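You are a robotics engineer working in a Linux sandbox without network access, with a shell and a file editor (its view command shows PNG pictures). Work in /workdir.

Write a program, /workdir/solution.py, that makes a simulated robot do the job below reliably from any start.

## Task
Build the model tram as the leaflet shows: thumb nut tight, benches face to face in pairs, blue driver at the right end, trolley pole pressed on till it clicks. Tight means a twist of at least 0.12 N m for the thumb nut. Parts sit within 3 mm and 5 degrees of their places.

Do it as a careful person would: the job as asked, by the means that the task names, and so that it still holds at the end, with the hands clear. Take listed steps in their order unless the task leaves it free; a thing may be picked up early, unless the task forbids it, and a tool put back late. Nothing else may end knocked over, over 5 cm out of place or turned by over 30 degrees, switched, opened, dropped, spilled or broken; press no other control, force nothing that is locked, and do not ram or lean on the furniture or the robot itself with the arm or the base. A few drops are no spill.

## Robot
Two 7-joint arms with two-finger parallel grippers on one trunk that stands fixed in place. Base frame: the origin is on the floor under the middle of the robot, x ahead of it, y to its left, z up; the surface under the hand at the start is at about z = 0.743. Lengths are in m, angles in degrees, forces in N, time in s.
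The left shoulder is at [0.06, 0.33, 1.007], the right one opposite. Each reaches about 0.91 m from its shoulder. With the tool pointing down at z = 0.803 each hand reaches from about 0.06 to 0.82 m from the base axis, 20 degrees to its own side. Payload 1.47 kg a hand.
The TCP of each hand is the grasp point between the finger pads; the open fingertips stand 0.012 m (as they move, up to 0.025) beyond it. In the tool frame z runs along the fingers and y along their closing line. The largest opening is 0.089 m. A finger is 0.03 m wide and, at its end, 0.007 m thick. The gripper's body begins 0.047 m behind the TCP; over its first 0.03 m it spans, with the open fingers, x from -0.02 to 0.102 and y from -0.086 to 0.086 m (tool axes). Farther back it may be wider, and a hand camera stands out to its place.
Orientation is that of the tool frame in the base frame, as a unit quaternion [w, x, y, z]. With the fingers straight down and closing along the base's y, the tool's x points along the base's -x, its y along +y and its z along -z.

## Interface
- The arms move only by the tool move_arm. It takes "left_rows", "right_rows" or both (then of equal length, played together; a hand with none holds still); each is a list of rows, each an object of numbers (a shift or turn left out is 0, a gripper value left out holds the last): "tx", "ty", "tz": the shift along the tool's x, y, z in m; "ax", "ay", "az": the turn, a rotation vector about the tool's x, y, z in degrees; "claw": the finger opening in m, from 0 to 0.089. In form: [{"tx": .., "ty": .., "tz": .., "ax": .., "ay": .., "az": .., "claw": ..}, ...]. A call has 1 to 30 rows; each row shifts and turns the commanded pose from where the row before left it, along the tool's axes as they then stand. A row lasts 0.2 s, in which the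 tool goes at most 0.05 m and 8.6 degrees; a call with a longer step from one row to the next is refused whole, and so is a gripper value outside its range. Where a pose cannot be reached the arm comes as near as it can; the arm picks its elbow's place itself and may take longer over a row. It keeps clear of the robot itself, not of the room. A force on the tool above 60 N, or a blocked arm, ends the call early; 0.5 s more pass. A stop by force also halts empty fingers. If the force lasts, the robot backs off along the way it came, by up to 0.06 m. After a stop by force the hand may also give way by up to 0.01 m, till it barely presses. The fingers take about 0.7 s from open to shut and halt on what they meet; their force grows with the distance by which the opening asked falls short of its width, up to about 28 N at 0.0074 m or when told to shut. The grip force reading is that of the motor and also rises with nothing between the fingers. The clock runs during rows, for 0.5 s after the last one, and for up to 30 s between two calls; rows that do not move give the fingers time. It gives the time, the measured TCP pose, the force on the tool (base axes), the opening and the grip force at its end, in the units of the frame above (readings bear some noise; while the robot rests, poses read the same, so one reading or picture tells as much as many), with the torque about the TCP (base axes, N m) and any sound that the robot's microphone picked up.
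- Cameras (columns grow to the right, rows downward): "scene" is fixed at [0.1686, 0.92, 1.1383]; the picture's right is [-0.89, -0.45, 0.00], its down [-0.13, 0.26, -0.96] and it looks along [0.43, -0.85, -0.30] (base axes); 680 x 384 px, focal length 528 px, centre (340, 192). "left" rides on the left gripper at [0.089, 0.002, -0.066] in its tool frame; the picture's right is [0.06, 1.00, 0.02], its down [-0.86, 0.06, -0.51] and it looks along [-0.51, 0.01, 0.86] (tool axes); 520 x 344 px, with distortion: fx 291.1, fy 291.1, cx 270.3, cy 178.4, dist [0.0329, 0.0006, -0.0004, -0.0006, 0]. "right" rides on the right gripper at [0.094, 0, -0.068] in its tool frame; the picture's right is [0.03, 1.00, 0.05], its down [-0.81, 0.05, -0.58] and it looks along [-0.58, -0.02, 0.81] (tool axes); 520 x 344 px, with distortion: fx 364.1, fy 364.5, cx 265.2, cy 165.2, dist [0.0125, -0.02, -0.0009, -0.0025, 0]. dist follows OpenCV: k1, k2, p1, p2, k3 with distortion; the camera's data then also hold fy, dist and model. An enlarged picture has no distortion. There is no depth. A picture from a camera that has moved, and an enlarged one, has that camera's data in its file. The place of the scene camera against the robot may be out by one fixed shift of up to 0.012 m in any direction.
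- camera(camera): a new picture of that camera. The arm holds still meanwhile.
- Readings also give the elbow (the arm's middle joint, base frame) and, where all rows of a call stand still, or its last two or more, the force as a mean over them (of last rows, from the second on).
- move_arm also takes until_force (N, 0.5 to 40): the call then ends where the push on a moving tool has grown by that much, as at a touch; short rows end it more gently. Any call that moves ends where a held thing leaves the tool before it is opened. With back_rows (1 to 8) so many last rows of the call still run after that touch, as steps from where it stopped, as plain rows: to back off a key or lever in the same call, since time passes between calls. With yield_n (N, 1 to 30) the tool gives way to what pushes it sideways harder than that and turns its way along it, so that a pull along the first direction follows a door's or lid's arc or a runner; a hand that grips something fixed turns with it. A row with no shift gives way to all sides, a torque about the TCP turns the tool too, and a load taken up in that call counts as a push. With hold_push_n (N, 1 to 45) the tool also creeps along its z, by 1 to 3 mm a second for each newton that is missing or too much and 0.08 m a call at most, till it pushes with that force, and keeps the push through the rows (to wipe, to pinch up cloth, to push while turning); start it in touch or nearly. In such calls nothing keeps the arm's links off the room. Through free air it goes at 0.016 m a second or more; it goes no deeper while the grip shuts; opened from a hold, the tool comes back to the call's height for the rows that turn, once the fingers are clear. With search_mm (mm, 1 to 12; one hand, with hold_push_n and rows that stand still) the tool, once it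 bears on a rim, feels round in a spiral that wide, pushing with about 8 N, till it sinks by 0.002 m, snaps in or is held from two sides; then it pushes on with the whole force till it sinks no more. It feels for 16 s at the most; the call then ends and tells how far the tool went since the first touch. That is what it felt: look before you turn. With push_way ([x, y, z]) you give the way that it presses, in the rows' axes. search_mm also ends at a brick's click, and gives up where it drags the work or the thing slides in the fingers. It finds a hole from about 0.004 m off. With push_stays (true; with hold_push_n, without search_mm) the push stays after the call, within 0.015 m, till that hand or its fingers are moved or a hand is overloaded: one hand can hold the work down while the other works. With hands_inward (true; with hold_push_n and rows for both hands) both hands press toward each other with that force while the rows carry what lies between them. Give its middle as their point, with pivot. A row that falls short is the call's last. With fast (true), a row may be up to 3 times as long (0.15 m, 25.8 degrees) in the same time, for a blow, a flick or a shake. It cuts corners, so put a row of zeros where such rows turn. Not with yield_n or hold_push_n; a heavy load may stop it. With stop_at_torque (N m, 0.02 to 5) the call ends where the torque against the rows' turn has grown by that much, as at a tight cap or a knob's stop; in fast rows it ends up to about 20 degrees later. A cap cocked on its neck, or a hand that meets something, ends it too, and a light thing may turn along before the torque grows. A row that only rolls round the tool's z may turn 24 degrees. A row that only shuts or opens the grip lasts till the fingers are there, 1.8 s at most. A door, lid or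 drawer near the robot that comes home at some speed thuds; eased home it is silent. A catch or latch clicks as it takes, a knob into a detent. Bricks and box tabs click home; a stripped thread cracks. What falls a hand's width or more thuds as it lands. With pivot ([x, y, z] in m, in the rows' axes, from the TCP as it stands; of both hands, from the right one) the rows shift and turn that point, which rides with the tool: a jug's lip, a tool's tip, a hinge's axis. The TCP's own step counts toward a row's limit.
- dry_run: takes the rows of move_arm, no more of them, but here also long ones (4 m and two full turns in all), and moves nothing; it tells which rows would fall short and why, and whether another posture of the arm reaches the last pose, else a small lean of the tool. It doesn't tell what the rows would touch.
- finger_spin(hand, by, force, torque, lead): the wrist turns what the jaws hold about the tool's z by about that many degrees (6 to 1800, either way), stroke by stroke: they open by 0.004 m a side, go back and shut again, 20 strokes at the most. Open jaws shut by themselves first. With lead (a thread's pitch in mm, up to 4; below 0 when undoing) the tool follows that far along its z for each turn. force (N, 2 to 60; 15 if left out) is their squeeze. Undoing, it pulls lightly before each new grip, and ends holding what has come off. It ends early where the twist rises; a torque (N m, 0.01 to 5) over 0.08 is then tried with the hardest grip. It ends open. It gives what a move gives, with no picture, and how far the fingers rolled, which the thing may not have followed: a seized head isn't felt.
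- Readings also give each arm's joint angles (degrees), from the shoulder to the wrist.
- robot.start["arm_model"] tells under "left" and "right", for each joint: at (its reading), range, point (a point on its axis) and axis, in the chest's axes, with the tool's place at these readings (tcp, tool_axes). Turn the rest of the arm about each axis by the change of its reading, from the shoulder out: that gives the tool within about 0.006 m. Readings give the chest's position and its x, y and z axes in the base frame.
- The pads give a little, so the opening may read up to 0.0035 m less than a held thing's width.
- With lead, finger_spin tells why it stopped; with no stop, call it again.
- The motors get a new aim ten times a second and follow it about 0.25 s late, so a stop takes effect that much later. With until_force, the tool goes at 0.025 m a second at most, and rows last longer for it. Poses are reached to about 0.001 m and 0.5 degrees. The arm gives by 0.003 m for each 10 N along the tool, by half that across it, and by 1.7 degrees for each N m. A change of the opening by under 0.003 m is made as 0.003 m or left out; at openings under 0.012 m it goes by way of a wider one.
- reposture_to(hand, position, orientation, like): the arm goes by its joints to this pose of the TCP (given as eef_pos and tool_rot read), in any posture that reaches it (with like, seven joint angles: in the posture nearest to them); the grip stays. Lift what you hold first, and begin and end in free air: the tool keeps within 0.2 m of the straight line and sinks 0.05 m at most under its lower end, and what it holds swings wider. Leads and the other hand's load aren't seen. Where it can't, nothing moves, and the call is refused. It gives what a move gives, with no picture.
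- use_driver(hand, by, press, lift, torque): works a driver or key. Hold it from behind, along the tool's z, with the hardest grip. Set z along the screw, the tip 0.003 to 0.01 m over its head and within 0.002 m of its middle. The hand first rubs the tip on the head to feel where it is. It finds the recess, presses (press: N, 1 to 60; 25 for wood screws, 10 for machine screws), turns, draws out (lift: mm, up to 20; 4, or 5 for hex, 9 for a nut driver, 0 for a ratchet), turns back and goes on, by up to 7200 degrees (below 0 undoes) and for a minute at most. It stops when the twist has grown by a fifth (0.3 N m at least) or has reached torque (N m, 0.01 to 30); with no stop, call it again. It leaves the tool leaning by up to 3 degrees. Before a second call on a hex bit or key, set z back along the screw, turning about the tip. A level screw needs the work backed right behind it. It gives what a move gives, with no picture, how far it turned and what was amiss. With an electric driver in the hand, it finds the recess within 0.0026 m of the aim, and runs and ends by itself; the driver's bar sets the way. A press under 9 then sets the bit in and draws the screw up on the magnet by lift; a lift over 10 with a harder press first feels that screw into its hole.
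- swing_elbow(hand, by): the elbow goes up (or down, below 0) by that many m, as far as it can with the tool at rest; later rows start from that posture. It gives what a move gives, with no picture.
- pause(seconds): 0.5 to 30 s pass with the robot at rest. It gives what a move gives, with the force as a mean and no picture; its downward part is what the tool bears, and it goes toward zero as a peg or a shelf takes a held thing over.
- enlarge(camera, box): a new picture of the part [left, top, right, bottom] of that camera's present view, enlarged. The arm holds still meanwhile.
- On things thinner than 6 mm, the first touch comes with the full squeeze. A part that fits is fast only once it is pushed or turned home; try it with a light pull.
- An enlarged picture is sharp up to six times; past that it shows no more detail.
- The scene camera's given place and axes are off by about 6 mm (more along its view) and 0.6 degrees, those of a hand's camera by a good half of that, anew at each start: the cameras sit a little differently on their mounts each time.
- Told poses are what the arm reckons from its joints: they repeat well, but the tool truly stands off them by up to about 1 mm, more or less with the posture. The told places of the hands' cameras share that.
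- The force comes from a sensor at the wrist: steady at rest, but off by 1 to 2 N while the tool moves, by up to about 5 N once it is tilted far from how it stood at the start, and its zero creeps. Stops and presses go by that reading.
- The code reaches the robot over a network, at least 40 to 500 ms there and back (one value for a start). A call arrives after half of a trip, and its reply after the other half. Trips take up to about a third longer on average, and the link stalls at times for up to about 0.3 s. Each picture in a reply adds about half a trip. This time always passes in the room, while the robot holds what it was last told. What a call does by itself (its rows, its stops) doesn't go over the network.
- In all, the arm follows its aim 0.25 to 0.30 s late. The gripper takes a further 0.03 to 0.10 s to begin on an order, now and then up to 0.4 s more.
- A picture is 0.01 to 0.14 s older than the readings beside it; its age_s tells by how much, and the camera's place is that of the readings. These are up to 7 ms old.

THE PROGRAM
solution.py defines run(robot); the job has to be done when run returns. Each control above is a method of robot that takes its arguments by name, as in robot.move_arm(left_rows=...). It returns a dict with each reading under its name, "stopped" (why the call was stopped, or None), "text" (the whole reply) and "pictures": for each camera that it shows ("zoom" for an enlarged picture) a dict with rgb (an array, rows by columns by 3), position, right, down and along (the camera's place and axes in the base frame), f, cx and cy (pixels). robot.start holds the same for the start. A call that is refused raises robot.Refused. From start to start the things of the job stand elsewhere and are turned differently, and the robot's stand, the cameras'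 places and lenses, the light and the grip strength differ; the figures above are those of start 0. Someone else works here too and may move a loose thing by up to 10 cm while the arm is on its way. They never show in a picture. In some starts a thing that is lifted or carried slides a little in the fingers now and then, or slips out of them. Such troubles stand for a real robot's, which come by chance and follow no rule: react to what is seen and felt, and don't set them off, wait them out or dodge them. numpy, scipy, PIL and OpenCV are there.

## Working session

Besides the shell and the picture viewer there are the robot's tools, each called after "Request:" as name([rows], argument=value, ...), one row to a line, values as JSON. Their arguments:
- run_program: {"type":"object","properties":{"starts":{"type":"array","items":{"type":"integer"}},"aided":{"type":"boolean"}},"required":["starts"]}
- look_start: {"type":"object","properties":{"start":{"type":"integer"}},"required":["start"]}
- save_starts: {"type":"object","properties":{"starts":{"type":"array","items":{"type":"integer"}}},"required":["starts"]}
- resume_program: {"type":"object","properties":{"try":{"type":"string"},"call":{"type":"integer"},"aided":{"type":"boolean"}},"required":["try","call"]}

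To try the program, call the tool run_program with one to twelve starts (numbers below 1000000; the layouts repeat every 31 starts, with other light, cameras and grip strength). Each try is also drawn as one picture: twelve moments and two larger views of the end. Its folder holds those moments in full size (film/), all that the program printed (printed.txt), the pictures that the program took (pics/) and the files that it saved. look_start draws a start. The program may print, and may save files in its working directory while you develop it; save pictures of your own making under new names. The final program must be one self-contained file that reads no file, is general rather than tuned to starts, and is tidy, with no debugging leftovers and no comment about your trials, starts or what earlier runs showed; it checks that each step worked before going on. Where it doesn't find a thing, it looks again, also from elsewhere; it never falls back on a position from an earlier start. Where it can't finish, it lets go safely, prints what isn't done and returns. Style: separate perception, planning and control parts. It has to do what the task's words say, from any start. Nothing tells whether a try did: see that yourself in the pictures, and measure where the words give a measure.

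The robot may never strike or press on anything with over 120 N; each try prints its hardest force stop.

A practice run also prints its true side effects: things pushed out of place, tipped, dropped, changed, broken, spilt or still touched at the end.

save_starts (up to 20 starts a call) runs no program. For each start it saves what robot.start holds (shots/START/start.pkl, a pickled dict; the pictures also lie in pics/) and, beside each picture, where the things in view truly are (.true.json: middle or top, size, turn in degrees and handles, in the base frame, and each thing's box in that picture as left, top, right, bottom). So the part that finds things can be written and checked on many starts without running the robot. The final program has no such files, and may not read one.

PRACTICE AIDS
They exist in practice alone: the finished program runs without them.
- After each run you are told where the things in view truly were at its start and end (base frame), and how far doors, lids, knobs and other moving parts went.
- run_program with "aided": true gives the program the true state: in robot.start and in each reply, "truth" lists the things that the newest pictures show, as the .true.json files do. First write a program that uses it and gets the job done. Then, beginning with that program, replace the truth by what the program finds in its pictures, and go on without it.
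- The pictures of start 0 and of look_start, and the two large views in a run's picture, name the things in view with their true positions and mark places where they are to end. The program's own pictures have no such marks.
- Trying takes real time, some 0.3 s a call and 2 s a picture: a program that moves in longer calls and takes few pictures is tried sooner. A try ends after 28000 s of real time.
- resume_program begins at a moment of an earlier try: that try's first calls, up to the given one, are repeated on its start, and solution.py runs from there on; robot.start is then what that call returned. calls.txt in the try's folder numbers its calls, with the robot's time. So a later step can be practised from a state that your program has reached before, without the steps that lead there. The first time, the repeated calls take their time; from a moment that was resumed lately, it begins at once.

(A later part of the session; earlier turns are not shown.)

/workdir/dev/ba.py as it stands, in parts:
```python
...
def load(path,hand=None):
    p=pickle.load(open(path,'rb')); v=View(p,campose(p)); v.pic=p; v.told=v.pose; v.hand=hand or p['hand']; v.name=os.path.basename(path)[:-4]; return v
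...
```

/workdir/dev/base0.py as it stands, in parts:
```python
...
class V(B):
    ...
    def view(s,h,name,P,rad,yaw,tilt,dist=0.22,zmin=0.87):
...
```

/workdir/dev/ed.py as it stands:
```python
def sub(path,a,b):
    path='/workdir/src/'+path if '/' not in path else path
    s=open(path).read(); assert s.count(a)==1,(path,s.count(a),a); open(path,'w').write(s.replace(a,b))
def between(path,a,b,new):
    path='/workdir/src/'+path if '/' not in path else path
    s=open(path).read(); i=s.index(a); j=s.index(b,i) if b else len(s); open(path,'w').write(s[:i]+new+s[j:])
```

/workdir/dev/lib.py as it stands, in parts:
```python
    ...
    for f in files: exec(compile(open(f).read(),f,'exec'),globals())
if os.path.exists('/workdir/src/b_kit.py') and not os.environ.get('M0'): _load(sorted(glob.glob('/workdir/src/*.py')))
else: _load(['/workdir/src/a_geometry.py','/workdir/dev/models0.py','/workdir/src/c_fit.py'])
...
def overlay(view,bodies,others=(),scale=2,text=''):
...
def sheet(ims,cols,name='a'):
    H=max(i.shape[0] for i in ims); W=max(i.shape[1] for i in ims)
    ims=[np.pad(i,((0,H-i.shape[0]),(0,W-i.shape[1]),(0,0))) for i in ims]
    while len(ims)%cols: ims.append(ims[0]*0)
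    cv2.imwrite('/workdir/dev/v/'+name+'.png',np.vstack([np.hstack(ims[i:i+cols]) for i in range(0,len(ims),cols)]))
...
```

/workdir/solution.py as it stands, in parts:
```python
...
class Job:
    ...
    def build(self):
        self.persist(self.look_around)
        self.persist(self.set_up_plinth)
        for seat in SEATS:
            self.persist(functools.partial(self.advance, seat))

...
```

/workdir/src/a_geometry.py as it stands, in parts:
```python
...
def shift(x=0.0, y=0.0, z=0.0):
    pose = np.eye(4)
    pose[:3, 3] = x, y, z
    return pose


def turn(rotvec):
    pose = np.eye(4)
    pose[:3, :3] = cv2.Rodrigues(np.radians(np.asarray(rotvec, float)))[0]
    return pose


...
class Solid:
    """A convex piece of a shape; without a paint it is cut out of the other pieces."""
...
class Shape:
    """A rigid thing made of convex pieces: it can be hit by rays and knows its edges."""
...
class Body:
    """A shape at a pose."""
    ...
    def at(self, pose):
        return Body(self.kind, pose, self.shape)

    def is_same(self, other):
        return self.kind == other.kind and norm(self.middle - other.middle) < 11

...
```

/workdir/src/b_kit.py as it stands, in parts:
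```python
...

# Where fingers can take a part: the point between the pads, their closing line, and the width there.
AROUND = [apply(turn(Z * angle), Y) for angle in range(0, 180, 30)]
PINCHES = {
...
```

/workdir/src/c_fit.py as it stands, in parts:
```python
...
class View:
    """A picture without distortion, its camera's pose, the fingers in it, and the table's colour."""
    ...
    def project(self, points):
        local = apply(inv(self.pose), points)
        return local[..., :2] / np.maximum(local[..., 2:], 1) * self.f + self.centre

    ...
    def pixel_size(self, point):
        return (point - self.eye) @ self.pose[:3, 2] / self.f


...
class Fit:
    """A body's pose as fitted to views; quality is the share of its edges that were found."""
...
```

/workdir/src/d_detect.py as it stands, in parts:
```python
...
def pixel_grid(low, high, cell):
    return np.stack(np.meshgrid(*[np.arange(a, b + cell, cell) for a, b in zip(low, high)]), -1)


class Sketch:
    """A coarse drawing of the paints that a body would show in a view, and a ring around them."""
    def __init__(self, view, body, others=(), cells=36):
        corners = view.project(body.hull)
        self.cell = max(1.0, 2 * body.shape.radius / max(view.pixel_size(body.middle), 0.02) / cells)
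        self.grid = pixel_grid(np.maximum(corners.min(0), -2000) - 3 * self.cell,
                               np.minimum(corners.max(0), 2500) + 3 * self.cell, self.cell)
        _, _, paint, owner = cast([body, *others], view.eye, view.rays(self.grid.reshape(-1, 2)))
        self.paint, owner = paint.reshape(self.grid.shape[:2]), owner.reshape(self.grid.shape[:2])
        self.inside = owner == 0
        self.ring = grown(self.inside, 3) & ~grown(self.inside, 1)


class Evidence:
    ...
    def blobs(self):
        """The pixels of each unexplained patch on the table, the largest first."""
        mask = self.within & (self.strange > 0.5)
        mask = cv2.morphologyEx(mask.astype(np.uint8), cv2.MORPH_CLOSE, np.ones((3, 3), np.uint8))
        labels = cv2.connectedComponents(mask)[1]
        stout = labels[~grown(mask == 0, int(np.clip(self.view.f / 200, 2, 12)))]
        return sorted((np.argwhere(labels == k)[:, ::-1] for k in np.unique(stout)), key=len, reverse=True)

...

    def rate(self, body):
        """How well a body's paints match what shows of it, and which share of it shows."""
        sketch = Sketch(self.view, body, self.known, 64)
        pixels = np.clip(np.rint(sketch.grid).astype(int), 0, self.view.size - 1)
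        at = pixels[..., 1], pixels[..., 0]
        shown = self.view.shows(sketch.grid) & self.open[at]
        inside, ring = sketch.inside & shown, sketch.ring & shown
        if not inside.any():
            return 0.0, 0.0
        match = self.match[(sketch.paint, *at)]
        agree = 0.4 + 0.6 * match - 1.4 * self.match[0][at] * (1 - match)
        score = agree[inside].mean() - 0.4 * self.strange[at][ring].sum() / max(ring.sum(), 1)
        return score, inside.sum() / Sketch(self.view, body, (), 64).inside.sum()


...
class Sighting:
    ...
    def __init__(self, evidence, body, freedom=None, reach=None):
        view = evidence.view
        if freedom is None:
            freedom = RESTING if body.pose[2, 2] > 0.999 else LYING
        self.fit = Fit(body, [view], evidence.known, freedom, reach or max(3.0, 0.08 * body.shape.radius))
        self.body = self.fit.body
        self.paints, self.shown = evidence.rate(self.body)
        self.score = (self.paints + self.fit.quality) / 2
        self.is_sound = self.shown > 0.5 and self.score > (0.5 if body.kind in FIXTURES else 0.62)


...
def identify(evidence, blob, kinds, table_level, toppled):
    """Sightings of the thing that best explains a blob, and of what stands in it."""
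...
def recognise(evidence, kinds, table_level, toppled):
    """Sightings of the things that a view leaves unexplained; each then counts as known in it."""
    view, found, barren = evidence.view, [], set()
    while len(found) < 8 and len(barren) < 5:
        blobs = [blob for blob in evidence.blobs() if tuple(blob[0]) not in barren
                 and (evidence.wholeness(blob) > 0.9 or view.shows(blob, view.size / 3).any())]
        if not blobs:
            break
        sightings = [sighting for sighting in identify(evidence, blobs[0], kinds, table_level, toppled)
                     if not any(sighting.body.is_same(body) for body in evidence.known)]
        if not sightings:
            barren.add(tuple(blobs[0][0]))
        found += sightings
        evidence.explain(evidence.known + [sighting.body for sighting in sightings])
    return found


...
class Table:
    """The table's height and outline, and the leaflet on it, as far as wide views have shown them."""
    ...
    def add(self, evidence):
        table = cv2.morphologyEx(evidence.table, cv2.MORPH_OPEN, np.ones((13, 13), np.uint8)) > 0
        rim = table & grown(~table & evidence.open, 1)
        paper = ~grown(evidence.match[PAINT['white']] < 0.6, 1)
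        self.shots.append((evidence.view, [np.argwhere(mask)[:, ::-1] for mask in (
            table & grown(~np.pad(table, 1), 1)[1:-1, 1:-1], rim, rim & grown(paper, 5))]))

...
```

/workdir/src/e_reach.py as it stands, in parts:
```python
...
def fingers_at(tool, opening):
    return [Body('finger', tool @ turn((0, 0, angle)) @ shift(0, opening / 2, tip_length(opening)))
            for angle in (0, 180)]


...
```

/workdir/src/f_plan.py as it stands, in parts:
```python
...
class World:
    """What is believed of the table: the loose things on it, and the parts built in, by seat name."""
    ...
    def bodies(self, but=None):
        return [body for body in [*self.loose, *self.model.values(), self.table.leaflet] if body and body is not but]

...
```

Request:
run_program(starts=[7], aided=true)

```text
start 7: the program ran to its end; ended at 13 s after 7 calls; force stops 0; side effects: none; picture: runs/014_start7/film.png
truly, at the start (base frame, m): cobbled plinth middle [0.623, -0.021, 0.78], turned -79.0 degrees; wheelset middle [0.61, -0.36, 0.759], turned 125.0 degrees; wheelset middle [0.425, -0.472, 0.759], turned -81.0 degrees; tram truck middle [0.483, 0.136, 0.761], turned -18.0 degrees; tram floor middle [0.462, -0.069, 0.752], turned 80.0 degrees; tram bench middle [0.442, 0.234, 0.763], turned 89.0 degrees; tram bench middle [0.601, -0.266, 0.763], turned -142.0 degrees; tram bench middle [0.48, -0.342, 0.763], turned 11.0 degrees; tram bench middle [0.445, 0.514, 0.763], turned -92.0 degrees; driver figure middle [0.663, -0.269, 0.768], turned -105.0 degrees; passenger figure middle [0.539, -0.187, 0.768], turned -116.0 degrees; tram side middle [0.52, 0.32, 0.78], turned -72.0 degrees; tram side middle [0.562, 0.334, 0.78], turned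 108.0 degrees; tram cab middle [0.439, -0.375, 0.776], turned -61.0 degrees; tram cab middle [0.571, -0.525, 0.776], turned -117.0 degrees; tram roof middle [0.772, 0.347, 0.764], turned 81.0 degrees
truly, at the end (base frame, m): cobbled plinth middle [0.623, -0.021, 0.78], turned -79.0 degrees; wheelset middle [0.61, -0.36, 0.759], turned 125.0 degrees; wheelset middle [0.425, -0.472, 0.759], turned -81.0 degrees; tram truck middle [0.483, 0.136, 0.761], turned -18.0 degrees; tram floor middle [0.462, -0.069, 0.752], turned 80.0 degrees; tram bench middle [0.442, 0.234, 0.763], turned 89.0 degrees; tram bench middle [0.601, -0.266, 0.763], turned -142.0 degrees; tram bench middle [0.48, -0.342, 0.763], turned 11.0 degrees; tram bench middle [0.445, 0.514, 0.763], turned -92.0 degrees; driver figure middle [0.663, -0.269, 0.768], turned -105.0 degrees; passenger figure middle [0.539, -0.187, 0.768], turned -116.0 degrees; tram side middle [0.52, 0.32, 0.78], turned -72.0 degrees; tram side middle [0.562, 0.334, 0.78], turned 108.0 degrees; tram cab middle [0.439, -0.375, 0.776], turned -61.0 degrees; tram cab middle [0.571, -0.525, 0.776], turned -117.0 degrees; tram roof middle [0.772, 0.347, 0.764], turned 81.0 degrees
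Traceback (most recent call last):
  File "solution.py", line 2195, in run
    else: _run(Proxy(robot))
          ~~~~^^^^^^^^^^^^^^
  File "solution.py", line 2114, in run
    job.build()
    ~~~~~~~~~^^
  File "solution.py", line 2007, in build
    self.persist(self.look_around)
    ~~~~~~~~~~~~^^^^^^^^^^^^^^^^^^
  File "solution.py", line 2017, in persist
    if step():
       ~~~~^^
  File "solution.py", line 2032, in look_around
    self.eyes.get_bearings()
    ~~~~~~~~~~~~~~~~~~~~~~^^
  File "solution.py", line 1720, in get_bearings
    evidence = Evidence(arm.picture(), [])
  File "solution.py", line 767, in __init__
    ground += [view.project(body.hull) for body in self.known if body.kind == 'plinth']
                                                   ^^^^^^^^^^
AttributeError: 'Evidence' object has no attribute 'known'
```

```bash
cd /workdir && cat > dev/build.py <<'EOF'
import sys,glob,pickle,zlib,base64,ast,builtins,symtable
# usage: build.py [extra files appended...] [RUNDIR:N to embed saved state]
src=''.join(open(f).read() for f in sorted(glob.glob('/workdir/src/*.py')))
for f in sys.argv[1:]:
    if ':' in f:
        d,n=f.split(':'); st=pickle.load(open(glob.glob(f'/workdir/runs/{d}*/states.pkl')[0],'rb'))[int(n)]
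        src+=f'\nSTATE_N={n}\nSTATE={base64.b64encode(zlib.compress(pickle.dumps(st)))!r}\n'
    else: src+='\n\n'+open(f).read()
open('/workdir/solution.py','w').write(src); g={'__name__':'__main__'}; exec(compile(src,'solution.py','exec'),g); print(len(src.splitlines()),'lines')
def walk(t):
    for s in t.get_symbols():
        if s.is_global() and s.is_referenced() and s.get_name() not in g and not hasattr(builtins,s.get_name()) and s.get_name() not in('STATE','STATE_N','experiment'): print('UNDEFINED',s.get_name(),'in',t.get_name())
    for c in t.get_children(): walk(c)
walk(symtable.symtable(src,'s','exec'))
EOF
sed -i "s/for body in self.known if body.kind == 'plinth'/for body in known if body.kind == 'plinth'/" src/d_detect.py; python3 dev/build.py dev/log.py
```

```text
2200 lines
UNDEFINED number in top
UNDEFINED name in top
UNDEFINED end in top
UNDEFINED kind in top
UNDEFINED solids in top
UNDEFINED angle in top
UNDEFINED x in top
UNDEFINED axis in top
UNDEFINED y in top
UNDEFINED z in top
UNDEFINED along in top
UNDEFINED way in top
UNDEFINED ABOUT_FACE in _read_mark
```

Request:
run_program(starts=[7], aided=true)

```text
start 7: the program ran to its end; ended at 163 s after 105 calls; force stops 0; side effects: none; picture: runs/015_start7/film.png
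truly, at the start (base frame, m): cobbled plinth middle [0.623, -0.021, 0.78], turned -79.0 degrees; wheelset middle [0.61, -0.36, 0.759], turned 125.0 degrees; wheelset middle [0.425, -0.472, 0.759], turned -81.0 degrees; tram truck middle [0.483, 0.136, 0.761], turned -18.0 degrees; tram floor middle [0.462, -0.069, 0.752], turned 80.0 degrees; tram bench middle [0.442, 0.234, 0.763], turned 89.0 degrees; tram bench middle [0.601, -0.266, 0.763], turned -142.0 degrees; tram bench middle [0.48, -0.342, 0.763], turned 11.0 degrees; tram bench middle [0.445, 0.514, 0.763], turned -92.0 degrees; driver figure middle [0.663, -0.269, 0.768], turned -105.0 degrees; passenger figure middle [0.539, -0.187, 0.768], turned -116.0 degrees; tram side middle [0.52, 0.32, 0.78], turned -72.0 degrees; tram side middle [0.562, 0.334, 0.78], turned 108.0 degrees; tram cab middle [0.439, -0.375, 0.776], turned -61.0 degrees; tram cab middle [0.571, -0.525, 0.776], turned -117.0 degrees; tram roof middle [0.772, 0.347, 0.764], turned 81.0 degrees
truly, at the end (base frame, m): cobbled plinth middle [0.623, -0.021, 0.78], turned -79.0 degrees; wheelset middle [0.61, -0.36, 0.759], turned 125.0 degrees; wheelset middle [0.425, -0.472, 0.759], turned -81.0 degrees; tram truck middle [0.483, 0.136, 0.761], turned -18.0 degrees; tram floor middle [0.462, -0.069, 0.752], turned 80.0 degrees; tram bench middle [0.442, 0.234, 0.763], turned 89.0 degrees; tram bench middle [0.601, -0.266, 0.763], turned -142.0 degrees; tram bench middle [0.48, -0.342, 0.763], turned 11.0 degrees; tram bench middle [0.445, 0.514, 0.763], turned -92.0 degrees; driver figure middle [0.663, -0.269, 0.768], turned -105.0 degrees; passenger figure middle [0.539, -0.187, 0.768], turned -116.0 degrees; tram side middle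 [0.52, 0.32, 0.78], turned -72.0 degrees; tram side middle [0.562, 0.334, 0.78], turned 108.0 degrees; tram cab middle [0.439, -0.375, 0.776], turned -61.0 degrees; tram cab middle [0.571, -0.525, 0.776], turned -117.0 degrees; tram roof middle [0.772, 0.347, 0.764], turned 81.0 degrees
~~~~~~~~~~~~^^^^^^^^^^^^^^^^^^
  File "solution.py", line 2017, in persist
    if step():
       ~~~~^^
  File "solution.py", line 2033, in look_around
    self.eyes.survey()
    ~~~~~~~~~~~~~~~~^^
  File "solution.py", line 1757, in survey
    self.scan(arm, wanted)
    ~~~~~~~~~^^^^^^^^^^^^^
  File "solution.py", line 1776, in scan
    world.loose = [body for body in world.loose if not wide.denies(body)]
                                                       ~~~~~~~~~~~^^^^^^
  File "solution.py", line 839, in denies
    score, shown = self.rate(body)
                   ~~~~~~~~~^^^^^^
  File "solution.py", line 880, in rate
    sketch = Sketch(self.view, body, self.known, 64)
  File "solution.py", line 755, in __init__
    self.ring = grown(self.inside, 3) & ~grown(self.inside, 1)
                ~~~~~^^^^^^^^^^^^^^^^
  File "solution.py", line 737, in grown
    return cv2.dilate(mask.astype(np.uint8), np.ones((2 * pixels + 1,) * 2, np.uint8)) > 0
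           ~~~~~~~~~~^^^^^^^^^^^^^^^^^^^^^^^^^^^^^^^^^^^^^^^^^^^^^^^^^^^^^^^^^^^^^^^^^
cv2.error: OpenCV(4.12.0) /io/opencv/modules/imgproc/src/morph.dispatch.cpp:1037: error: (-215:Assertion failed) !src.empty() in function 'dilate'
```

```bash
cd /workdir && cat runs/015_start7/log.txt | head -90 | cut -c1-170; cd dev; python3 - <<'EOF'
from ed import *
sub('/workdir/dev/build.py',"if s.is_global() and","if t.get_name()!='top' and s.is_global() and")
sub('d_detect.py',"""        corners = view.project(body.hull)
""","""        corners = view.project(body.hull).clip(-2000, 2500)
""")
sub('d_detect.py',"""        self.cell = max(1.0, 2 * body.shape.radius / max(view.pixel_size(body.middle), 0.02) / cells)
        self.grid = pixel_grid(np.maximum(corners.min(0), -2000) - 3 * self.cell,
                               np.minimum(corners.max(0), 2500) + 3 * self.cell, self.cell)
""","""        self.cell = max(1.0, 2 * body.shape.radius / max(view.pixel_size(body.middle), 0.02) / cells)
        self.grid = pixel_grid(corners.min(0) - 3 * self.cell, corners.max(0) + 3 * self.cell, self.cell)
""")
sub('b_kit.py',"""
# Where fingers can take a part""","""ABOUT_FACE = {'plinth': turn(Z * 180), 'side': shift(y=-2) @ turn(Z * 180)}

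# Where fingers can take a part""")
EOF
cd ..; python3 dev/build.py dev/log.py
```

```text
[25 44s] TABLE 4.5 [346.73  27.29] [   0.   -684.46] [757.67 615.81] [937.71   6.55 870.5 ]
[28 51s]     fit _calibrate floor q=0.90 n=1001 [-3.13 -0.95 -2.29 -0.    0.    0.08]
[28 51s]     fit _calibrate floor q=0.92 n=991 [ 0.04  0.14  0.89 -0.98  0.52  0.01]
[31 54s]     fit _calibrate floor q=0.84 n=1129 [-6.76  6.89  0.94 -0.    0.   -0.09]
[31 54s]     fit _calibrate floor q=0.84 n=1130 [ 0.16 -0.03  0.25 -0.24  0.04  0.15]
[34 58s]     fit _calibrate floor q=0.83 n=965 [-1.52 -3.25 -1.75  0.    0.    0.05]
[34 58s]     fit _calibrate floor q=0.84 n=1117 [-0.13 -0.03 -0.01  0.55  2.4  -0.  ]
[37 62s]     fit _calibrate floor q=0.72 n=978 [-4.97 -5.72  1.63 -0.    0.    0.12]
[37 62s]     fit _calibrate floor q=0.72 n=974 [-0.17 -0.17 -0.33 -0.07  0.32  0.04]
[41 67s]     fit _calibrate floor q=0.91 n=1017 [ 2.87  0.84 -1.12  0.    0.   -0.04]
[41 67s]     fit _calibrate floor q=0.91 n=1024 [-0.02 -0.13  0.1   0.61  1.05 -0.01]
[44 70s]     fit _calibrate floor q=0.96 n=1140 [ 6.24 -6.87  0.38  0.    0.   -0.09]
[44 70s]     fit _calibrate floor q=0.96 n=1137 [-0.2   0.03  0.35  0.3   0.16  0.13]
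[44 70s] CAL right 748.27 [ 4.58  0.4  -9.49 -0.19  0.21 -0.39]
[49 81s]     fit _calibrate floor q=0.88 n=976 [-8.4  -1.1   3.08  0.   -0.    0.03]
[49 81s]     fit _calibrate floor q=0.90 n=968 [ 0.02 -0.07  0.95  1.16  0.36 -0.02]
[53 86s]     fit _calibrate floor q=0.81 n=1100 [-1.95 -0.18 -0.35  0.    0.    0.08]
[53 86s]     fit _calibrate floor q=0.81 n=1101 [ 0.04  0.    0.08  0.1   0.06 -0.05]
[56 90s]     fit _calibrate floor q=0.74 n=1089 [ 4.63  0.52 -0.52  0.   -0.   -0.1 ]
[56 90s]     fit _calibrate floor q=0.74 n=1071 [-0.04 -0.08  0.01  0.14 -0.19  0.05]
[59 94s]     fit _calibrate floor q=0.76 n=966 [-1.06  2.41  1.16 -0.    0.    0.11]
[59 94s]     fit _calibrate floor q=0.78 n=990 [-0.19  0.72 -1.01  0.69  3.3  -0.06]
[62 98s]     fit _calibrate floor q=0.89 n=970 [-0.45 -3.38 -0.47 -0.    0.   -0.15]
[62 98s]     fit _calibrate floor q=0.91 n=969 [ 0.04  0.12  0.71 -0.79  1.24  0.02]
[66 103s]     fit _calibrate floor q=0.92 n=1148 [1.96 0.64 0.07 0.   0.   0.01]
[66 103s]     fit _calibrate floor q=0.92 n=1151 [-0.11  0.01  0.18 -0.04  0.3  -0.04]
[66 103s] CAL left 748.71 [ 0.27 -0.1  -4.56 -0.2   0.16 -0.28]
[66 103s] TABLE 5.0 [344.95  30.18] [   0.   -694.02] [757.01 608.31] [935.47  10.02 875.99]
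[72 113s]     note plinth [624. -21. 780.] 101 [0. 0. 1.]
[72 113s]     note box [758. -73. 757.] -1 [-0. -0.  1.]
[73 113s]     note floor [463. -67. 752.] 80 [ 0. -0.  1.]
[73 113s]     note passenger [ 540. -185.  768.] 6 [ 0. -0.  1.]
[74 113s]     note truck [483. 137. 761.] 162 [0. 0. 1.]
[75 113s]     note bench [443. 235. 763.] 89 [ 0. -0.  1.]
[76 113s]     note pole [ 787. -274.  756.] -74 [ 0.15  0.99 -0.02]
[80 126s]     note side [562. 336. 777.] 108 [0. 0. 1.]
[80 126s]     note rack [541. 328. 753.] 108 [ 0. -0.  1.]
[80 126s]     note side [520. 321. 781.] -72 [-0.  0.  1.]
[81 126s]     note roof [771. 347. 764.] 81 [ 0. -0.  1.]
[85 133s]     note tray [406. 369. 752.] 103 [-0.  0.  1.]
[86 133s]     note bench [445. 515. 763.] -93 [0. 0. 1.]
[93 145s]     note stray [ 784. -274.  757.] 47 [0. 0. 1.]
[98 154s]     note peg [ 722. -299.  756.] 10 [ 0. -0.  1.]
[98 154s]     note driver [ 662. -268.  768.] 10 [ 0. -0.  1.]
[99 154s]     note bench [ 480. -342.  762.] 11 [ 0. -0.  1.]
[100 154s]     note bench [ 600. -266.  763.] -143 [0. 0. 1.]
[101 154s]     note box [ 560. -448.  756.] 131 [-0. -0.  1.]
[102 154s]     note wheelset [ 610. -359.  759.] 125 [ 0. -0.  1.]
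[105 163s] Traceback (most recent call last):
  File "solution.py", line 2195, in run
    else: _run(Proxy(robot))
          ~~~~^^^^^^^^^^^^^^
  File "solution.py", line 2114, in run
    job.build()
    ~~~~~~~~~^^
  File "solution.py", line 2007, in build
    self.persist(self.look_around)
    ~~~~~~~~~~~~^^^^^^^^^^^^^^^^^^
  File "solution.py", line 2017, in persist
    if step():
       ~~~~^^
  File "solution.py", line 2033, in look_around
    self.eyes.survey()
    ~~~~~~~~~~~~~~~~^^
  File "solution.py", line 1757, in survey
    self.scan(arm, wanted)
    ~~~~~~~~~^^^^^^^^^^^^^
  File "solution.py", line 1776, in scan
    world.loose = [body for body in world.loose if not wide.denies(body)]
                                                       ~~~~~~~~~~~^^^^^^
  File "solution.py", line 839, in denies
    score, shown = self.rate(body)
                   ~~~~~~~~~^^^^^^
  File "solution.py", line 880, in rate
    sketch = Sketch(self.view, body, self.known, 64)
  File "solution.py", line 755, in __init__
    self.ring = grown(self.inside, 3) & ~grown(self.inside, 1)
                ~~~~~^^^^^^^^^^^^^^^^
  File "solution.py", line 737, in grown
    return cv2.dilate(mask.astype(np.uint8), np.ones((2 * pixels + 1,) * 2, np.uint8)) > 0
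           ~~~~~~~~~~^^^^^^^^^^^^^^^^^^^^^^^^^^^^^^^^^^^^^^^^^^^^^^^^^^^^^^^^^^^^^^^^^
cv2.error: OpenCV(4.12.0) /io/opencv/modules/imgproc/src/morph.dispatch.cpp:1037: error: (-215:Assertion failed) !src.empty() in function 'dilate'


[105 163s] END real 104 cpu 23
2200 lines
```

```bash
cd /workdir/dev; python3 - <<'EOF'
from ed import *
between('d_detect.py',"        sightings = [sighting for sighting in identify(","        found += sightings","""        sightings = identify(evidence, blobs[0], kinds, table_level, toppled)
        if not sightings or any(sightings[0].body.is_same(body) for body in evidence.known):
            barren.add(tuple(blobs[0][0]))
            continue
""")
sub('d_detect.py',"""        self.fit = Fit(body, [view], evidence.known, freedom,""","""        self.fit = Fit(body, [view], evidence.beside(body), freedom,""")
sub('d_detect.py',"""        sketch = Sketch(self.view, body, self.known, 64)
""","""        sketch = Sketch(self.view, body, self.beside(body), 64)
""")
sub('d_detect.py',"""    def rate(self, body):""","""    def beside(self, body):
        return [other for other in self.known if not body.is_same(other)]

    def rate(self, body):""")
EOF
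cd ..; python3 dev/build.py dev/log.py
```

```text
2203 lines
```

Request:
run_program(starts=[7], aided=true)

```text
start 7: the program ran to its end; ended at 735 s after 432 calls; force stops 0; side effects: none; picture: runs/016_start7/film.png
truly, at the start (base frame, m): cobbled plinth middle [0.623, -0.021, 0.78], turned -79.0 degrees; wheelset middle [0.61, -0.36, 0.759], turned 125.0 degrees; wheelset middle [0.425, -0.472, 0.759], turned -81.0 degrees; tram truck middle [0.483, 0.136, 0.761], turned -18.0 degrees; tram floor middle [0.462, -0.069, 0.752], turned 80.0 degrees; tram bench middle [0.442, 0.234, 0.763], turned 89.0 degrees; tram bench middle [0.601, -0.266, 0.763], turned -142.0 degrees; tram bench middle [0.48, -0.342, 0.763], turned 11.0 degrees; tram bench middle [0.445, 0.514, 0.763], turned -92.0 degrees; driver figure middle [0.663, -0.269, 0.768], turned -105.0 degrees; passenger figure middle [0.539, -0.187, 0.768], turned -116.0 degrees; tram side middle [0.52, 0.32, 0.78], turned -72.0 degrees; tram side middle [0.562, 0.334, 0.78], turned 108.0 degrees; tram cab middle [0.439, -0.375, 0.776], turned -61.0 degrees; tram cab middle [0.571, -0.525, 0.776], turned -117.0 degrees; tram roof middle [0.772, 0.347, 0.764], turned 81.0 degrees
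truly, at the end (base frame, m): cobbled plinth middle [0.624, -0.021, 0.78], turned -79.0 degrees; tram truck middle [0.624, -0.022, 0.785], turned -79.0 degrees; tram floor middle [0.624, -0.022, 0.796], turned -79.0 degrees; tram bench middle [0.442, 0.234, 0.763], turned 89.0 degrees; tram bench middle [0.601, -0.266, 0.763], turned -142.0 degrees; tram bench middle [0.445, 0.514, 0.763], turned -92.0 degrees; driver figure middle [0.663, -0.269, 0.768], turned -105.0 degrees; passenger figure middle [0.539, -0.187, 0.768], turned -116.0 degrees; tram side middle [0.52, 0.32, 0.78], turned -72.0 degrees; tram side middle [0.562, 0.334, 0.78], turned 108.0 degrees; tram cab middle [0.439, -0.375, 0.776], turned -61.0 degrees; tram cab middle [0.571, -0.525, 0.776], turned -117.0 degrees; tram roof middle [0.772, 0.347, 0.764], turned 81.0 degrees; destination box middle [0.757, -0.074, 0.757], turned -1.0 degrees; destination box middle [0.56, -0.449, 0.757], turned 131.0 degrees; thumb nut middle [0.462, -0.041, 0.758], turned 60.0 degrees
Setback: the thumb nut does not sit in its place
Setback: the nut lies a little differently
Setback: the nut lies a little differently
Setback: the nut lies a little differently
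Setback: the nut lies a little differently
Setback: the nut lies a little differently
Setback: the nut lies a little differently
Setback: the nut lies a little differently
Giving up: a step keeps failing
Not done: thumb nut, bench 1, bench 2, bench 3, bench 4, driver, passenger, near side, far side, right cab, left cab, roof, right destination box, left destination box, trolley pole
```

```bash
cd /workdir && tail -n +50 runs/016_start7/log.txt | head -120 | cut -c1-260
```

```text
[102 155s]     note wheelset [ 610. -359.  759.] 125 [ 0. -0.  1.]
[106 163s]     note cab [ 439. -375.  776.] -61 [ 0. -0.  1.]
[106 163s]     note nut [ 455. -413.  753.] 11 [-0. -0.  1.]
[107 163s]     note cab [ 570. -526.  776.] -116 [0. 0. 1.]
[108 163s]     note wheelset [ 424. -471.  759.] 99 [0. 0. 1.]
[112 172s]     fit _fit_or_forget plinth q=0.72 n=1312 [ 0.32  0.3  -0.24 -0.    0.    0.23]
[112 172s]     mark plinth 0.73715246
[112 172s]     fit _read_mark plinth q=0.73 n=1346 [ 0.1   0.01 -0.09 -0.    0.   -0.  ]
[112 172s] PLAN left wheelset right wheelset [ 610. -359.  759.] cost 0.0 w52 lean 0 seat
[117 184s]     fit _fit_or_forget wheelset q=0.89 n=725 [-0.32 -0.29 -0.47 -0.   -0.    0.04]
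[121 192s]   grasp 52.0/52 [-0.46  0.    1.46  0.    0.1   0.  ] [0.1 0.7 2.6]
[126 197s]     fit check_load wheelset q=0.89 n=939 [ 0.48  0.47  0.27 -0.08 -0.15 -0.06]
[126 197s]     fit check_load wheelset q=0.88 n=983 [ 0.56  0.47  0.26 -0.11  2.03 -0.09]
[126 197s]     fit line_up plinth q=0.80 n=771 [-1.85 -0.26  1.23  0.    0.   -0.05]
[130 201s]     fit check_load wheelset q=0.89 n=929 [-0.59 -0.25  0.12 -0.22 -0.12 -0.1 ]
[130 201s]     fit check_load wheelset q=0.89 n=1070 [-0.56 -0.23  0.12 -0.33 -0.11 -0.21]
[130 201s]     fit line_up plinth q=0.76 n=698 [ 0.49  0.03 -0.07  0.    0.   -0.03]
[134 208s]     settled [ 0.02  0.2  -0.13 -0.01 -0.18 -0.35]
[135 212s]   HEIGHT left wheelset 0.67 F [-0.3  0.3  0.3] T [-0.05 -0.04  0.  ] off [-0.44  0.36  0.67]
[138 215s]     fit check_seated wheelset q=0.91 n=551 [-0.07  1.5   0.6  -1.3  -0.08  0.07]
[138 215s] PLAN right wheelset right wheelset [ 424. -471.  759.] cost 0.0 w52 lean 0 seat
[142 223s]     fit _fit_or_forget wheelset q=0.86 n=698 [-0.2  -0.14 -0.21  0.   -0.    0.09]
[146 230s]   grasp 52.0/52 [ 0.21  0.    0.54  0.   -0.19  0.  ] [-0.5  0.7  3. ]
[151 238s]     fit check_load wheelset q=0.82 n=898 [-0.37 -0.06 -0.39 -0.16 -0.08 -0.09]
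[151 238s]     fit check_load wheelset q=0.82 n=993 [-0.26  0.04 -0.54 -0.6  -2.27 -0.45]
[151 238s]     fit line_up plinth q=0.78 n=682 [-0.54  0.47  0.14 -0.    0.   -0.15]
[155 243s]     fit check_load wheelset q=0.89 n=929 [ 0.12 -0.21  0.52  0.05 -0.2   0.22]
[155 243s]     fit check_load wheelset q=0.90 n=1024 [ 0.07 -0.22  0.48  0.15 -5.68  0.29]
[155 243s]     fit line_up plinth q=0.77 n=568 [ 0.48 -0.2  -0.14 -0.   -0.    0.04]
[159 250s]     settled [ 0.26 -0.1  -0.03 -0.   -0.34 -0.11]
[160 254s]   HEIGHT right wheelset 0.87 F [-0.3  0.8  0.8] T [-0.08 -0.05 -0.01] off [-0.39  0.64  0.87]
[163 257s]     fit check_seated wheelset q=0.90 n=484 [ 0.1   1.16  1.06 -2.78 -0.19  0.4 ]
[163 257s] PLAN truck left truck [484. 137. 761.] cost 0.0 w50 lean 0 seat
[169 266s]     fit _fit_or_forget truck q=0.87 n=691 [-0.85 -0.24  0.02  0.    0.   -0.02]
[172 273s]   grasp 50.0/50 [-0.83  0.    0.11  0.   -0.25  0.  ] [ 0.1  0.  -0.1]
[176 278s]     fit check_load truck q=0.87 n=562 [-0.07 -0.49  0.4  -0.03 -0.29 -0.08]
[176 278s]     fit check_load truck q=0.87 n=564 [-0.09 -0.49  0.43 -0.04 -0.29 -0.08]
[176 278s]     fit line_up plinth q=0.66 n=337 [ 0.25  0.24 -0.43 -0.    0.    0.75]
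[179 282s]     fit check_load truck q=0.86 n=562 [ 0.31 -0.11 -0.3   0.11  0.01  0.15]
[179 282s]     fit check_load truck q=0.86 n=564 [ 0.32 -0.1  -0.33  0.17 -0.01  0.16]
[179 282s]     fit line_up plinth q=0.78 n=274 [ 1.11  0.51  0.49  0.   -0.   -0.47]
[183 289s]     settled [-0.29 -0.66  0.06  0.01  0.28 -0.34]
[184 295s]   HEIGHT truck -0.75 F [ 0.5 -0.1  0.2] T [0.03 0.08 0.  ] off [ 1.07 -0.55 -0.75]
[187 298s]     fit check_seated truck q=0.93 n=628 [-0.47 -0.71 -0.77  0.21  0.19 -0.25]
[187 298s] PLAN floor left floor [463. -68. 752.] cost 0.0 w58 lean 0 seat
[191 305s]     fit _fit_or_forget floor q=0.83 n=813 [-1.07 -1.22 -0.14  0.   -0.    0.  ]
[195 313s]   grasp 58.0/58 [ 0.1   0.   -0.07  0.    0.16  0.  ] [-0.1 -0.2 -0.3]
[199 320s]     fit check_load floor q=0.84 n=569 [-0.05 -0.18  0.07 -0.05  0.11 -0.04]
[199 320s]     fit check_load floor q=0.84 n=569 [-0.04 -0.19  0.07 -0.08  0.12 -0.03]
[199 320s]     fit line_up truck q=0.88 n=356 [-0.19 -0.41 -0.54 -0.    0.    0.02]
[202 324s]     fit check_load floor q=0.84 n=564 [-0.21 -0.4   0.22 -0.03 -0.01  0.16]
[202 324s]     fit check_load floor q=0.84 n=564 [-0.21 -0.4   0.23 -0.05 -0.01  0.16]
[202 324s]     fit line_up truck q=0.00 n=0 [0. 0. 0. 0. 0. 0.]
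[206 331s]     settled [-0.72  0.17  0.34 -0.1  -0.12 -0.48]
[207 337s]   HEIGHT floor 0.04 F [ 1.  -0.3  0.2] T [ 0.05 -0.02  0.01] off [-0.33  0.37  0.04]
[210 340s]     fit check_seated floor q=0.83 n=806 [ 0.16 -0.26  0.51 -0.19  0.2  -0.32]
[210 340s] PLAN thumb nut right nut [ 455. -413.  753.] cost 8.0 w21 lean 0 [ 480. -440.  749.]
[216 352s]     fit _fit_or_forget nut q=0.88 n=294 [ 0.63 -0.42  0.51 -0.    0.    0.62]
[220 359s]   grasp 20.4/21 [-0.52  0.    0.02  0.    0.22  0.  ] [-0.7  0.7  0.8]
[224 367s]     fit check_load nut q=0.89 n=406 [-1.79 -0.19  0.57 -0.05 -1.65 -0.04]
[224 367s]     fit check_load nut q=0.89 n=404 [-1.98 -0.2   0.76 -0.09 -1.96 -0.06]
[226 372s]     note nut [ 481. -440.  754.] -150 [0. 0. 1.]
[228 374s] PLAN thumb nut right nut [ 481. -440.  754.] cost 0.0 w21 lean 0 seat
[232 378s]     fit _fit_or_forget nut q=0.81 n=476 [ 0.47 -1.01 -0.27  0.    0.    0.33]
[237 387s]   grasp 19.6/21 [0.23 0.   0.07 0.   0.2  0.  ] [-0.8  0.9  0.7]
[242 392s]     fit check_load nut q=0.83 n=445 [-1.97 -0.08  0.3   0.02 -2.09  0.02]
[242 392s]     fit check_load nut q=0.84 n=449 [-2.1  -0.09  0.42  0.08 -2.42  0.02]
[242 392s]     fit line_up floor q=0.87 n=657 [-0.9  -0.01  0.15 -0.   -0.    0.08]
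[246 396s]     fit check_load nut q=0.83 n=514 [-0.74 -0.01  0.34  0.01 -0.02  0.01]
[246 396s]     fit check_load nut q=0.83 n=513 [-0.81 -0.02  0.41 -0.   -0.07  0.01]
[246 396s]     fit line_up floor q=0.88 n=617 [-0.19  0.24 -0.18 -0.    0.    0.05]
[250 403s]     settled [ 0.13 -0.32 -0.01  0.12 -0.   -0.29]
[252 423s]    < finger_spin fingers rolled: 60.0 | strokes: 1 | stopped: the grip shut on nothing
[253 425s]    < finger_spin fingers rolled: 0.0 | strokes: 0 | stopped: the jaws are shut, and hold nothing
[254 428s]    < finger_spin fingers rolled: 0.0 | strokes: 0 | stopped: the jaws are shut, and hold nothing
[255 430s]    < finger_spin fingers rolled: 0.0 | strokes: 0 | stopped: the jaws are shut, and hold nothing
[258 432s]     fit check_seated nut q=0.19 n=330 [-1.52 -2.08  1.03  1.92  0.39  0.37]
[258 432s] SETBACK the thumb nut does not sit in its place
[263 437s]     note nut [617. -53. 812.] -75 [ 1.    0.03 -0.09]
[269 447s]     fit _fit_or_forget nut q=0.51 n=638 [ 0.   -2.29 -3.89 -6.41 -3.09 -1.73]
[269 447s] PLAN thumb nut left nut [617. -55. 808.] cost 9.2 w21 lean 2 [460. -35. 759.]
[276 461s]     fit _fit_or_forget nut q=0.64 n=362 [ 1.67  3.67 -1.95  0.   -0.    0.52]
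[280 468s]   grasp 19.6/21 [-0.41  0.    0.33  0.   -0.25  0.  ] [-0.1 -0.4 -0.5]
[284 472s]     fit check_load nut q=0.81 n=373 [-1.97 -0.7   0.41  0.02  0.63 -0.11]
[284 472s]     fit check_load nut q=0.81 n=378 [-2.1  -0.69  0.53  0.05  0.8  -0.14]
[286 478s]     note nut [460. -40. 759.] 90 [1. 0. 0.]
[288 480s] PLAN thumb nut right nut [460. -40. 759.] cost 7.9 w21 lean 0 [465. -40. 759.]
[294 492s]     fit _fit_or_forget nut q=0.50 n=452 [-1.29 -4.35 -0.82 -0.    0.    2.22]
[298 500s]   grasp 19.2/21 [-0.15  0.    0.2  -0.   -0.16  0.  ] [-1.   1.1  1.4]
[302 505s]     fit check_load nut q=0.78 n=349 [-4.74 -0.21  3.46  0.    0.97 -0.11]
[302 505s]     fit check_load nut q=0.81 n=345 [-5.5  -0.24  4.18  0.02  1.72 -0.08]
[304 510s]     note nut [461. -39. 759.] 0 [1. 0. 0.]
[306 513s] PLAN thumb nut left nut [461. -39. 759.] cost 7.9 w21 lean 0 [465. -40. 759.]
[313 527s]     fit _fit_or_forget nut q=0.50 n=431 [ 5.03  0.45 -0.9  -0.    0.    6.2 ]
[313 527s] SETBACK the nut lies a little differently
[313 527s] PLAN thumb nut left nut [466. -39. 758.] cost 8.3 w21 lean 0 [465. -40. 759.]
[317 531s]     fit _fit_or_forget nut q=0.54 n=455 [-2.59  0.12 -2.36 -0.   -0.   -6.13]
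[317 531s] SETBACK the nut lies a little differently
[317 531s] PLAN thumb nut right nut [463. -39. 756.] cost 8.3 w21 lean 0 [465. -40. 759.]
[323 543s]     fit _fit_or_forget nut q=0.56 n=418 [-1.6  -0.67 -1.6   0.    0.    0.3 ]
[327 551s]   grasp 19.2/21 [ 0.49  0.    1.13 -0.   -0.    0.  ] [-1.2  0.9  1. ]
[331 554s]     fit check_load nut q=0.80 n=365 [-1.31 -0.16  0.07  0.01  1.94  0.02]
[331 554s]     fit check_load nut q=0.80 n=366 [-1.48 -0.17  0.24  0.03  2.3   0.01]
[333 559s]     note nut [460. -41. 759.] 0 [1. 0. 0.]
[335 562s] PLAN thumb nut right nut [460. -41. 759.] cost 7.9 w21 lean 0 [465. -40. 759.]
[339 567s]     fit _fit_or_forget nut q=0.46 n=458 [ 4.83 -0.88 -0.21  0.   -0.    8.05]
[339 567s] SETBACK the nut lies a little differently
[339 567s] PLAN thumb nut right nut [464. -41. 759.] cost 8.3 w21 lean 0 [465. -40. 759.]
[343 572s]     fit _fit_or_forget nut q=0.50 n=415 [-0.9   0.29 -1.12 -0.    0.   -2.38]
[347 580s]   grasp 19.6/21 [ 0.23  0.   -0.21 -0.   -0.01  0.  ] [-1.   0.9  1. ]
[351 583s]     fit check_load nut q=0.77 n=360 [-4.12 -0.25  3.49 -0.02  1.41 -0.54]
[351 583s]     fit check_load nut q=0.80 n=361 [-4.88 -0.29  4.24 -0.06  2.37 -0.8 ]
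[353 588s]     note nut [460. -40. 759.] 0 [1. 0. 0.]
[355 591s] PLAN thumb nut right nut [460. -40. 759.] cost 7.9 w21 lean 0 [465. -40. 759.]
[359 596s]     fit _fit_or_forget nut q=0.49 n=417 [ 4.87 -1.4   0.08  0.   -0.    9.34]
[359 596s] SETBACK the nut lies a little differently
[359 596s] PLAN thumb nut left nut [465. -41. 759.] cost 8.0 w21 lean 0 [456. -38. 759.]
[365 609s]     fit _fit_or_forget nut q=0.57 n=430 [ 0.08  1.04 -2.    0.   -0.   -9.2 ]
[365 609s] SETBACK the nut lies a little differently
[365 609s] PLAN thumb nut left nut [465. -40. 757.] cost 8.6 w21 lean 0 [456. -38. 759.]
```

```bash
cd /workdir/dev && cat > rv.py <<'EOF'
# run views: from rv import *; R=Run('016'); v=R.view(246); v.world, v.arm
from lib import *
def _unpack(p):
    if not p: return None
    b=Body(p[0],p[1].copy(),p[2] and Shape([Solid(*s) for s in p[2]])); b.examined=p[3]; return b
def world_of(st):
    t=Table(0); w=World(t); w.loose=[_unpack(p) for p in st['loose']]; w.model={k:_unpack(p) for k,p in st['model'].items()}; w.reserved=[_unpack(p) for p in st['reserved']]
    t.level,t.frame,t.low,t.high,l=st['table']; t.leaflet=_unpack(l); return w
class Run:
    def __init__(s,name):
        s.dir=sorted(glob.glob(f'/workdir/runs/{name}') or glob.glob(f'/workdir/runs/{name}*'))[0]; s.meta={d['n']:d for d in pickle.load(open(s.dir+'/views.pkl','rb'))}; s.states=pickle.load(open(s.dir+'/states.pkl','rb'))
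    def view(s,n):
        d=dict(s.meta[n]); d['rgb']=cv2.imdecode(d['png'],1) if 'png' in d else cv2.imread(f'{s.dir}/pics/{n:03d}_zoom.png')[...,::-1].copy()
        v=View(d,d['pose'],fingers_at(d['tool'],d['opening']),d['green']); v.n=n; v.tag=d['tag']; v.side=d['side']; v.tool=d['tool']; v.opening=d['opening']; v.world=world_of(d['state']); v.truth=d['truth']; v.arm=d['state']['arms'][v.side]
        l=_unpack(v.arm['load']); v.held=l and l.at(v.tool@l.pose); return v
if __name__=='__main__':
    R=Run(sys.argv[1]); ims=[]; ns=[]
    for a in sys.argv[2:]:
        if '-' in a: lo,hi=map(int,a.split('-')); ns+=[n for n in R.meta if lo<=n<=hi]
        else: ns.append(int(a))
    for n in ns:
        v=R.view(n); im=overlay(v,[] if os.environ.get('RAW') else [b for b in v.world.bodies()+[v.held] if b and b.kind!='leaflet'],scale=1,text=f'{n} {v.tag} {v.side}')
        k=float(os.environ.get('K',1)); ims.append(cv2.resize(im,None,fx=k,fy=k,interpolation=cv2.INTER_AREA))
    sheet(ims,min(len(ims),int(3/k)))
EOF
ls ../runs/016_start7/pics | wc -l; python3 rv.py 016 232 242 245 246 258 263
```

```text
198[ WARN:0@0.422] global loadsave.cpp:275 findDecoder imread_('/workdir/runs/016_start7/pics/232_zoom.png'): can't open/read file: check file path/integrity
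Traceback (most recent call last):
  File "/workdir/dev/rv.py", line 22, in <module>
    v=R.view(n); im=overlay(v,[] if os.environ.get('RAW') else [b for b in v.world.bodies()+[v.held] if b and b.kind!='leaflet'],scale=1,text=f'{n} {v.tag} {v.side}')
  File "/workdir/dev/rv.py", line 13, in view
    d=dict(s.meta[n]); d['rgb']=cv2.imdecode(d['png'],1) if 'png' in d else cv2.imread(f'{s.dir}/pics/{n:03d}_zoom.png')[...,::-1].copy()
                                                                            ~~~~~~~~~~~~~~~~~~~~~~~~~~~~~~~~~~~~~~~~~~~~^^^^^^^^^^
TypeError: 'NoneType' object is not subscriptable
```

View /workdir/dev/v/a.png

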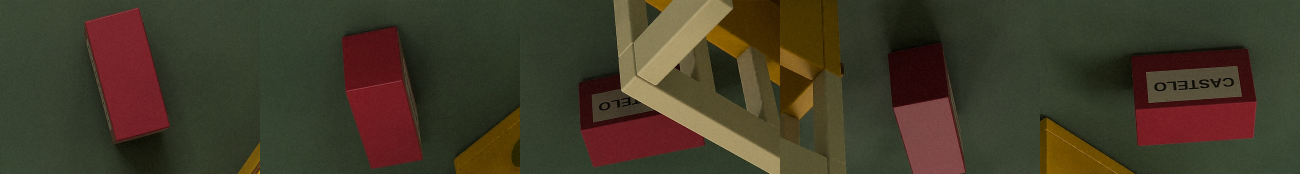

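```bash
cd /workdir/dev && python3 - <<'EOF'
from ed import *
sub('/workdir/dev/rv.py',"cv2.imread(f'{s.dir}/pics/{n:03d}_zoom.png')","cv2.imread(s.files[n])")
sub('/workdir/dev/rv.py',"'/states.pkl','rb'))\n","'/states.pkl','rb'))\n        fs=sorted(glob.glob(s.dir+'/pics/*zoom.png'),key=lambda f:int(os.path.basename(f).split('_')[0])); s.files=dict(zip(s.meta,fs))\n        if len(fs)!=len(s.meta): print('pictures',len(fs),'views',len(s.meta))\n")
EOF
python3 rv.py 016 232 242 245 246 258 263; tail -3 ../runs/016_start7/calls.txt; tail -1 ../runs/016_start7/log.txt
```

```text
430 728.3 s dry_run
431 733.8 s move_arm
432 735.0 s swing_elbow
[432 735s] END real 524 cpu 64
```

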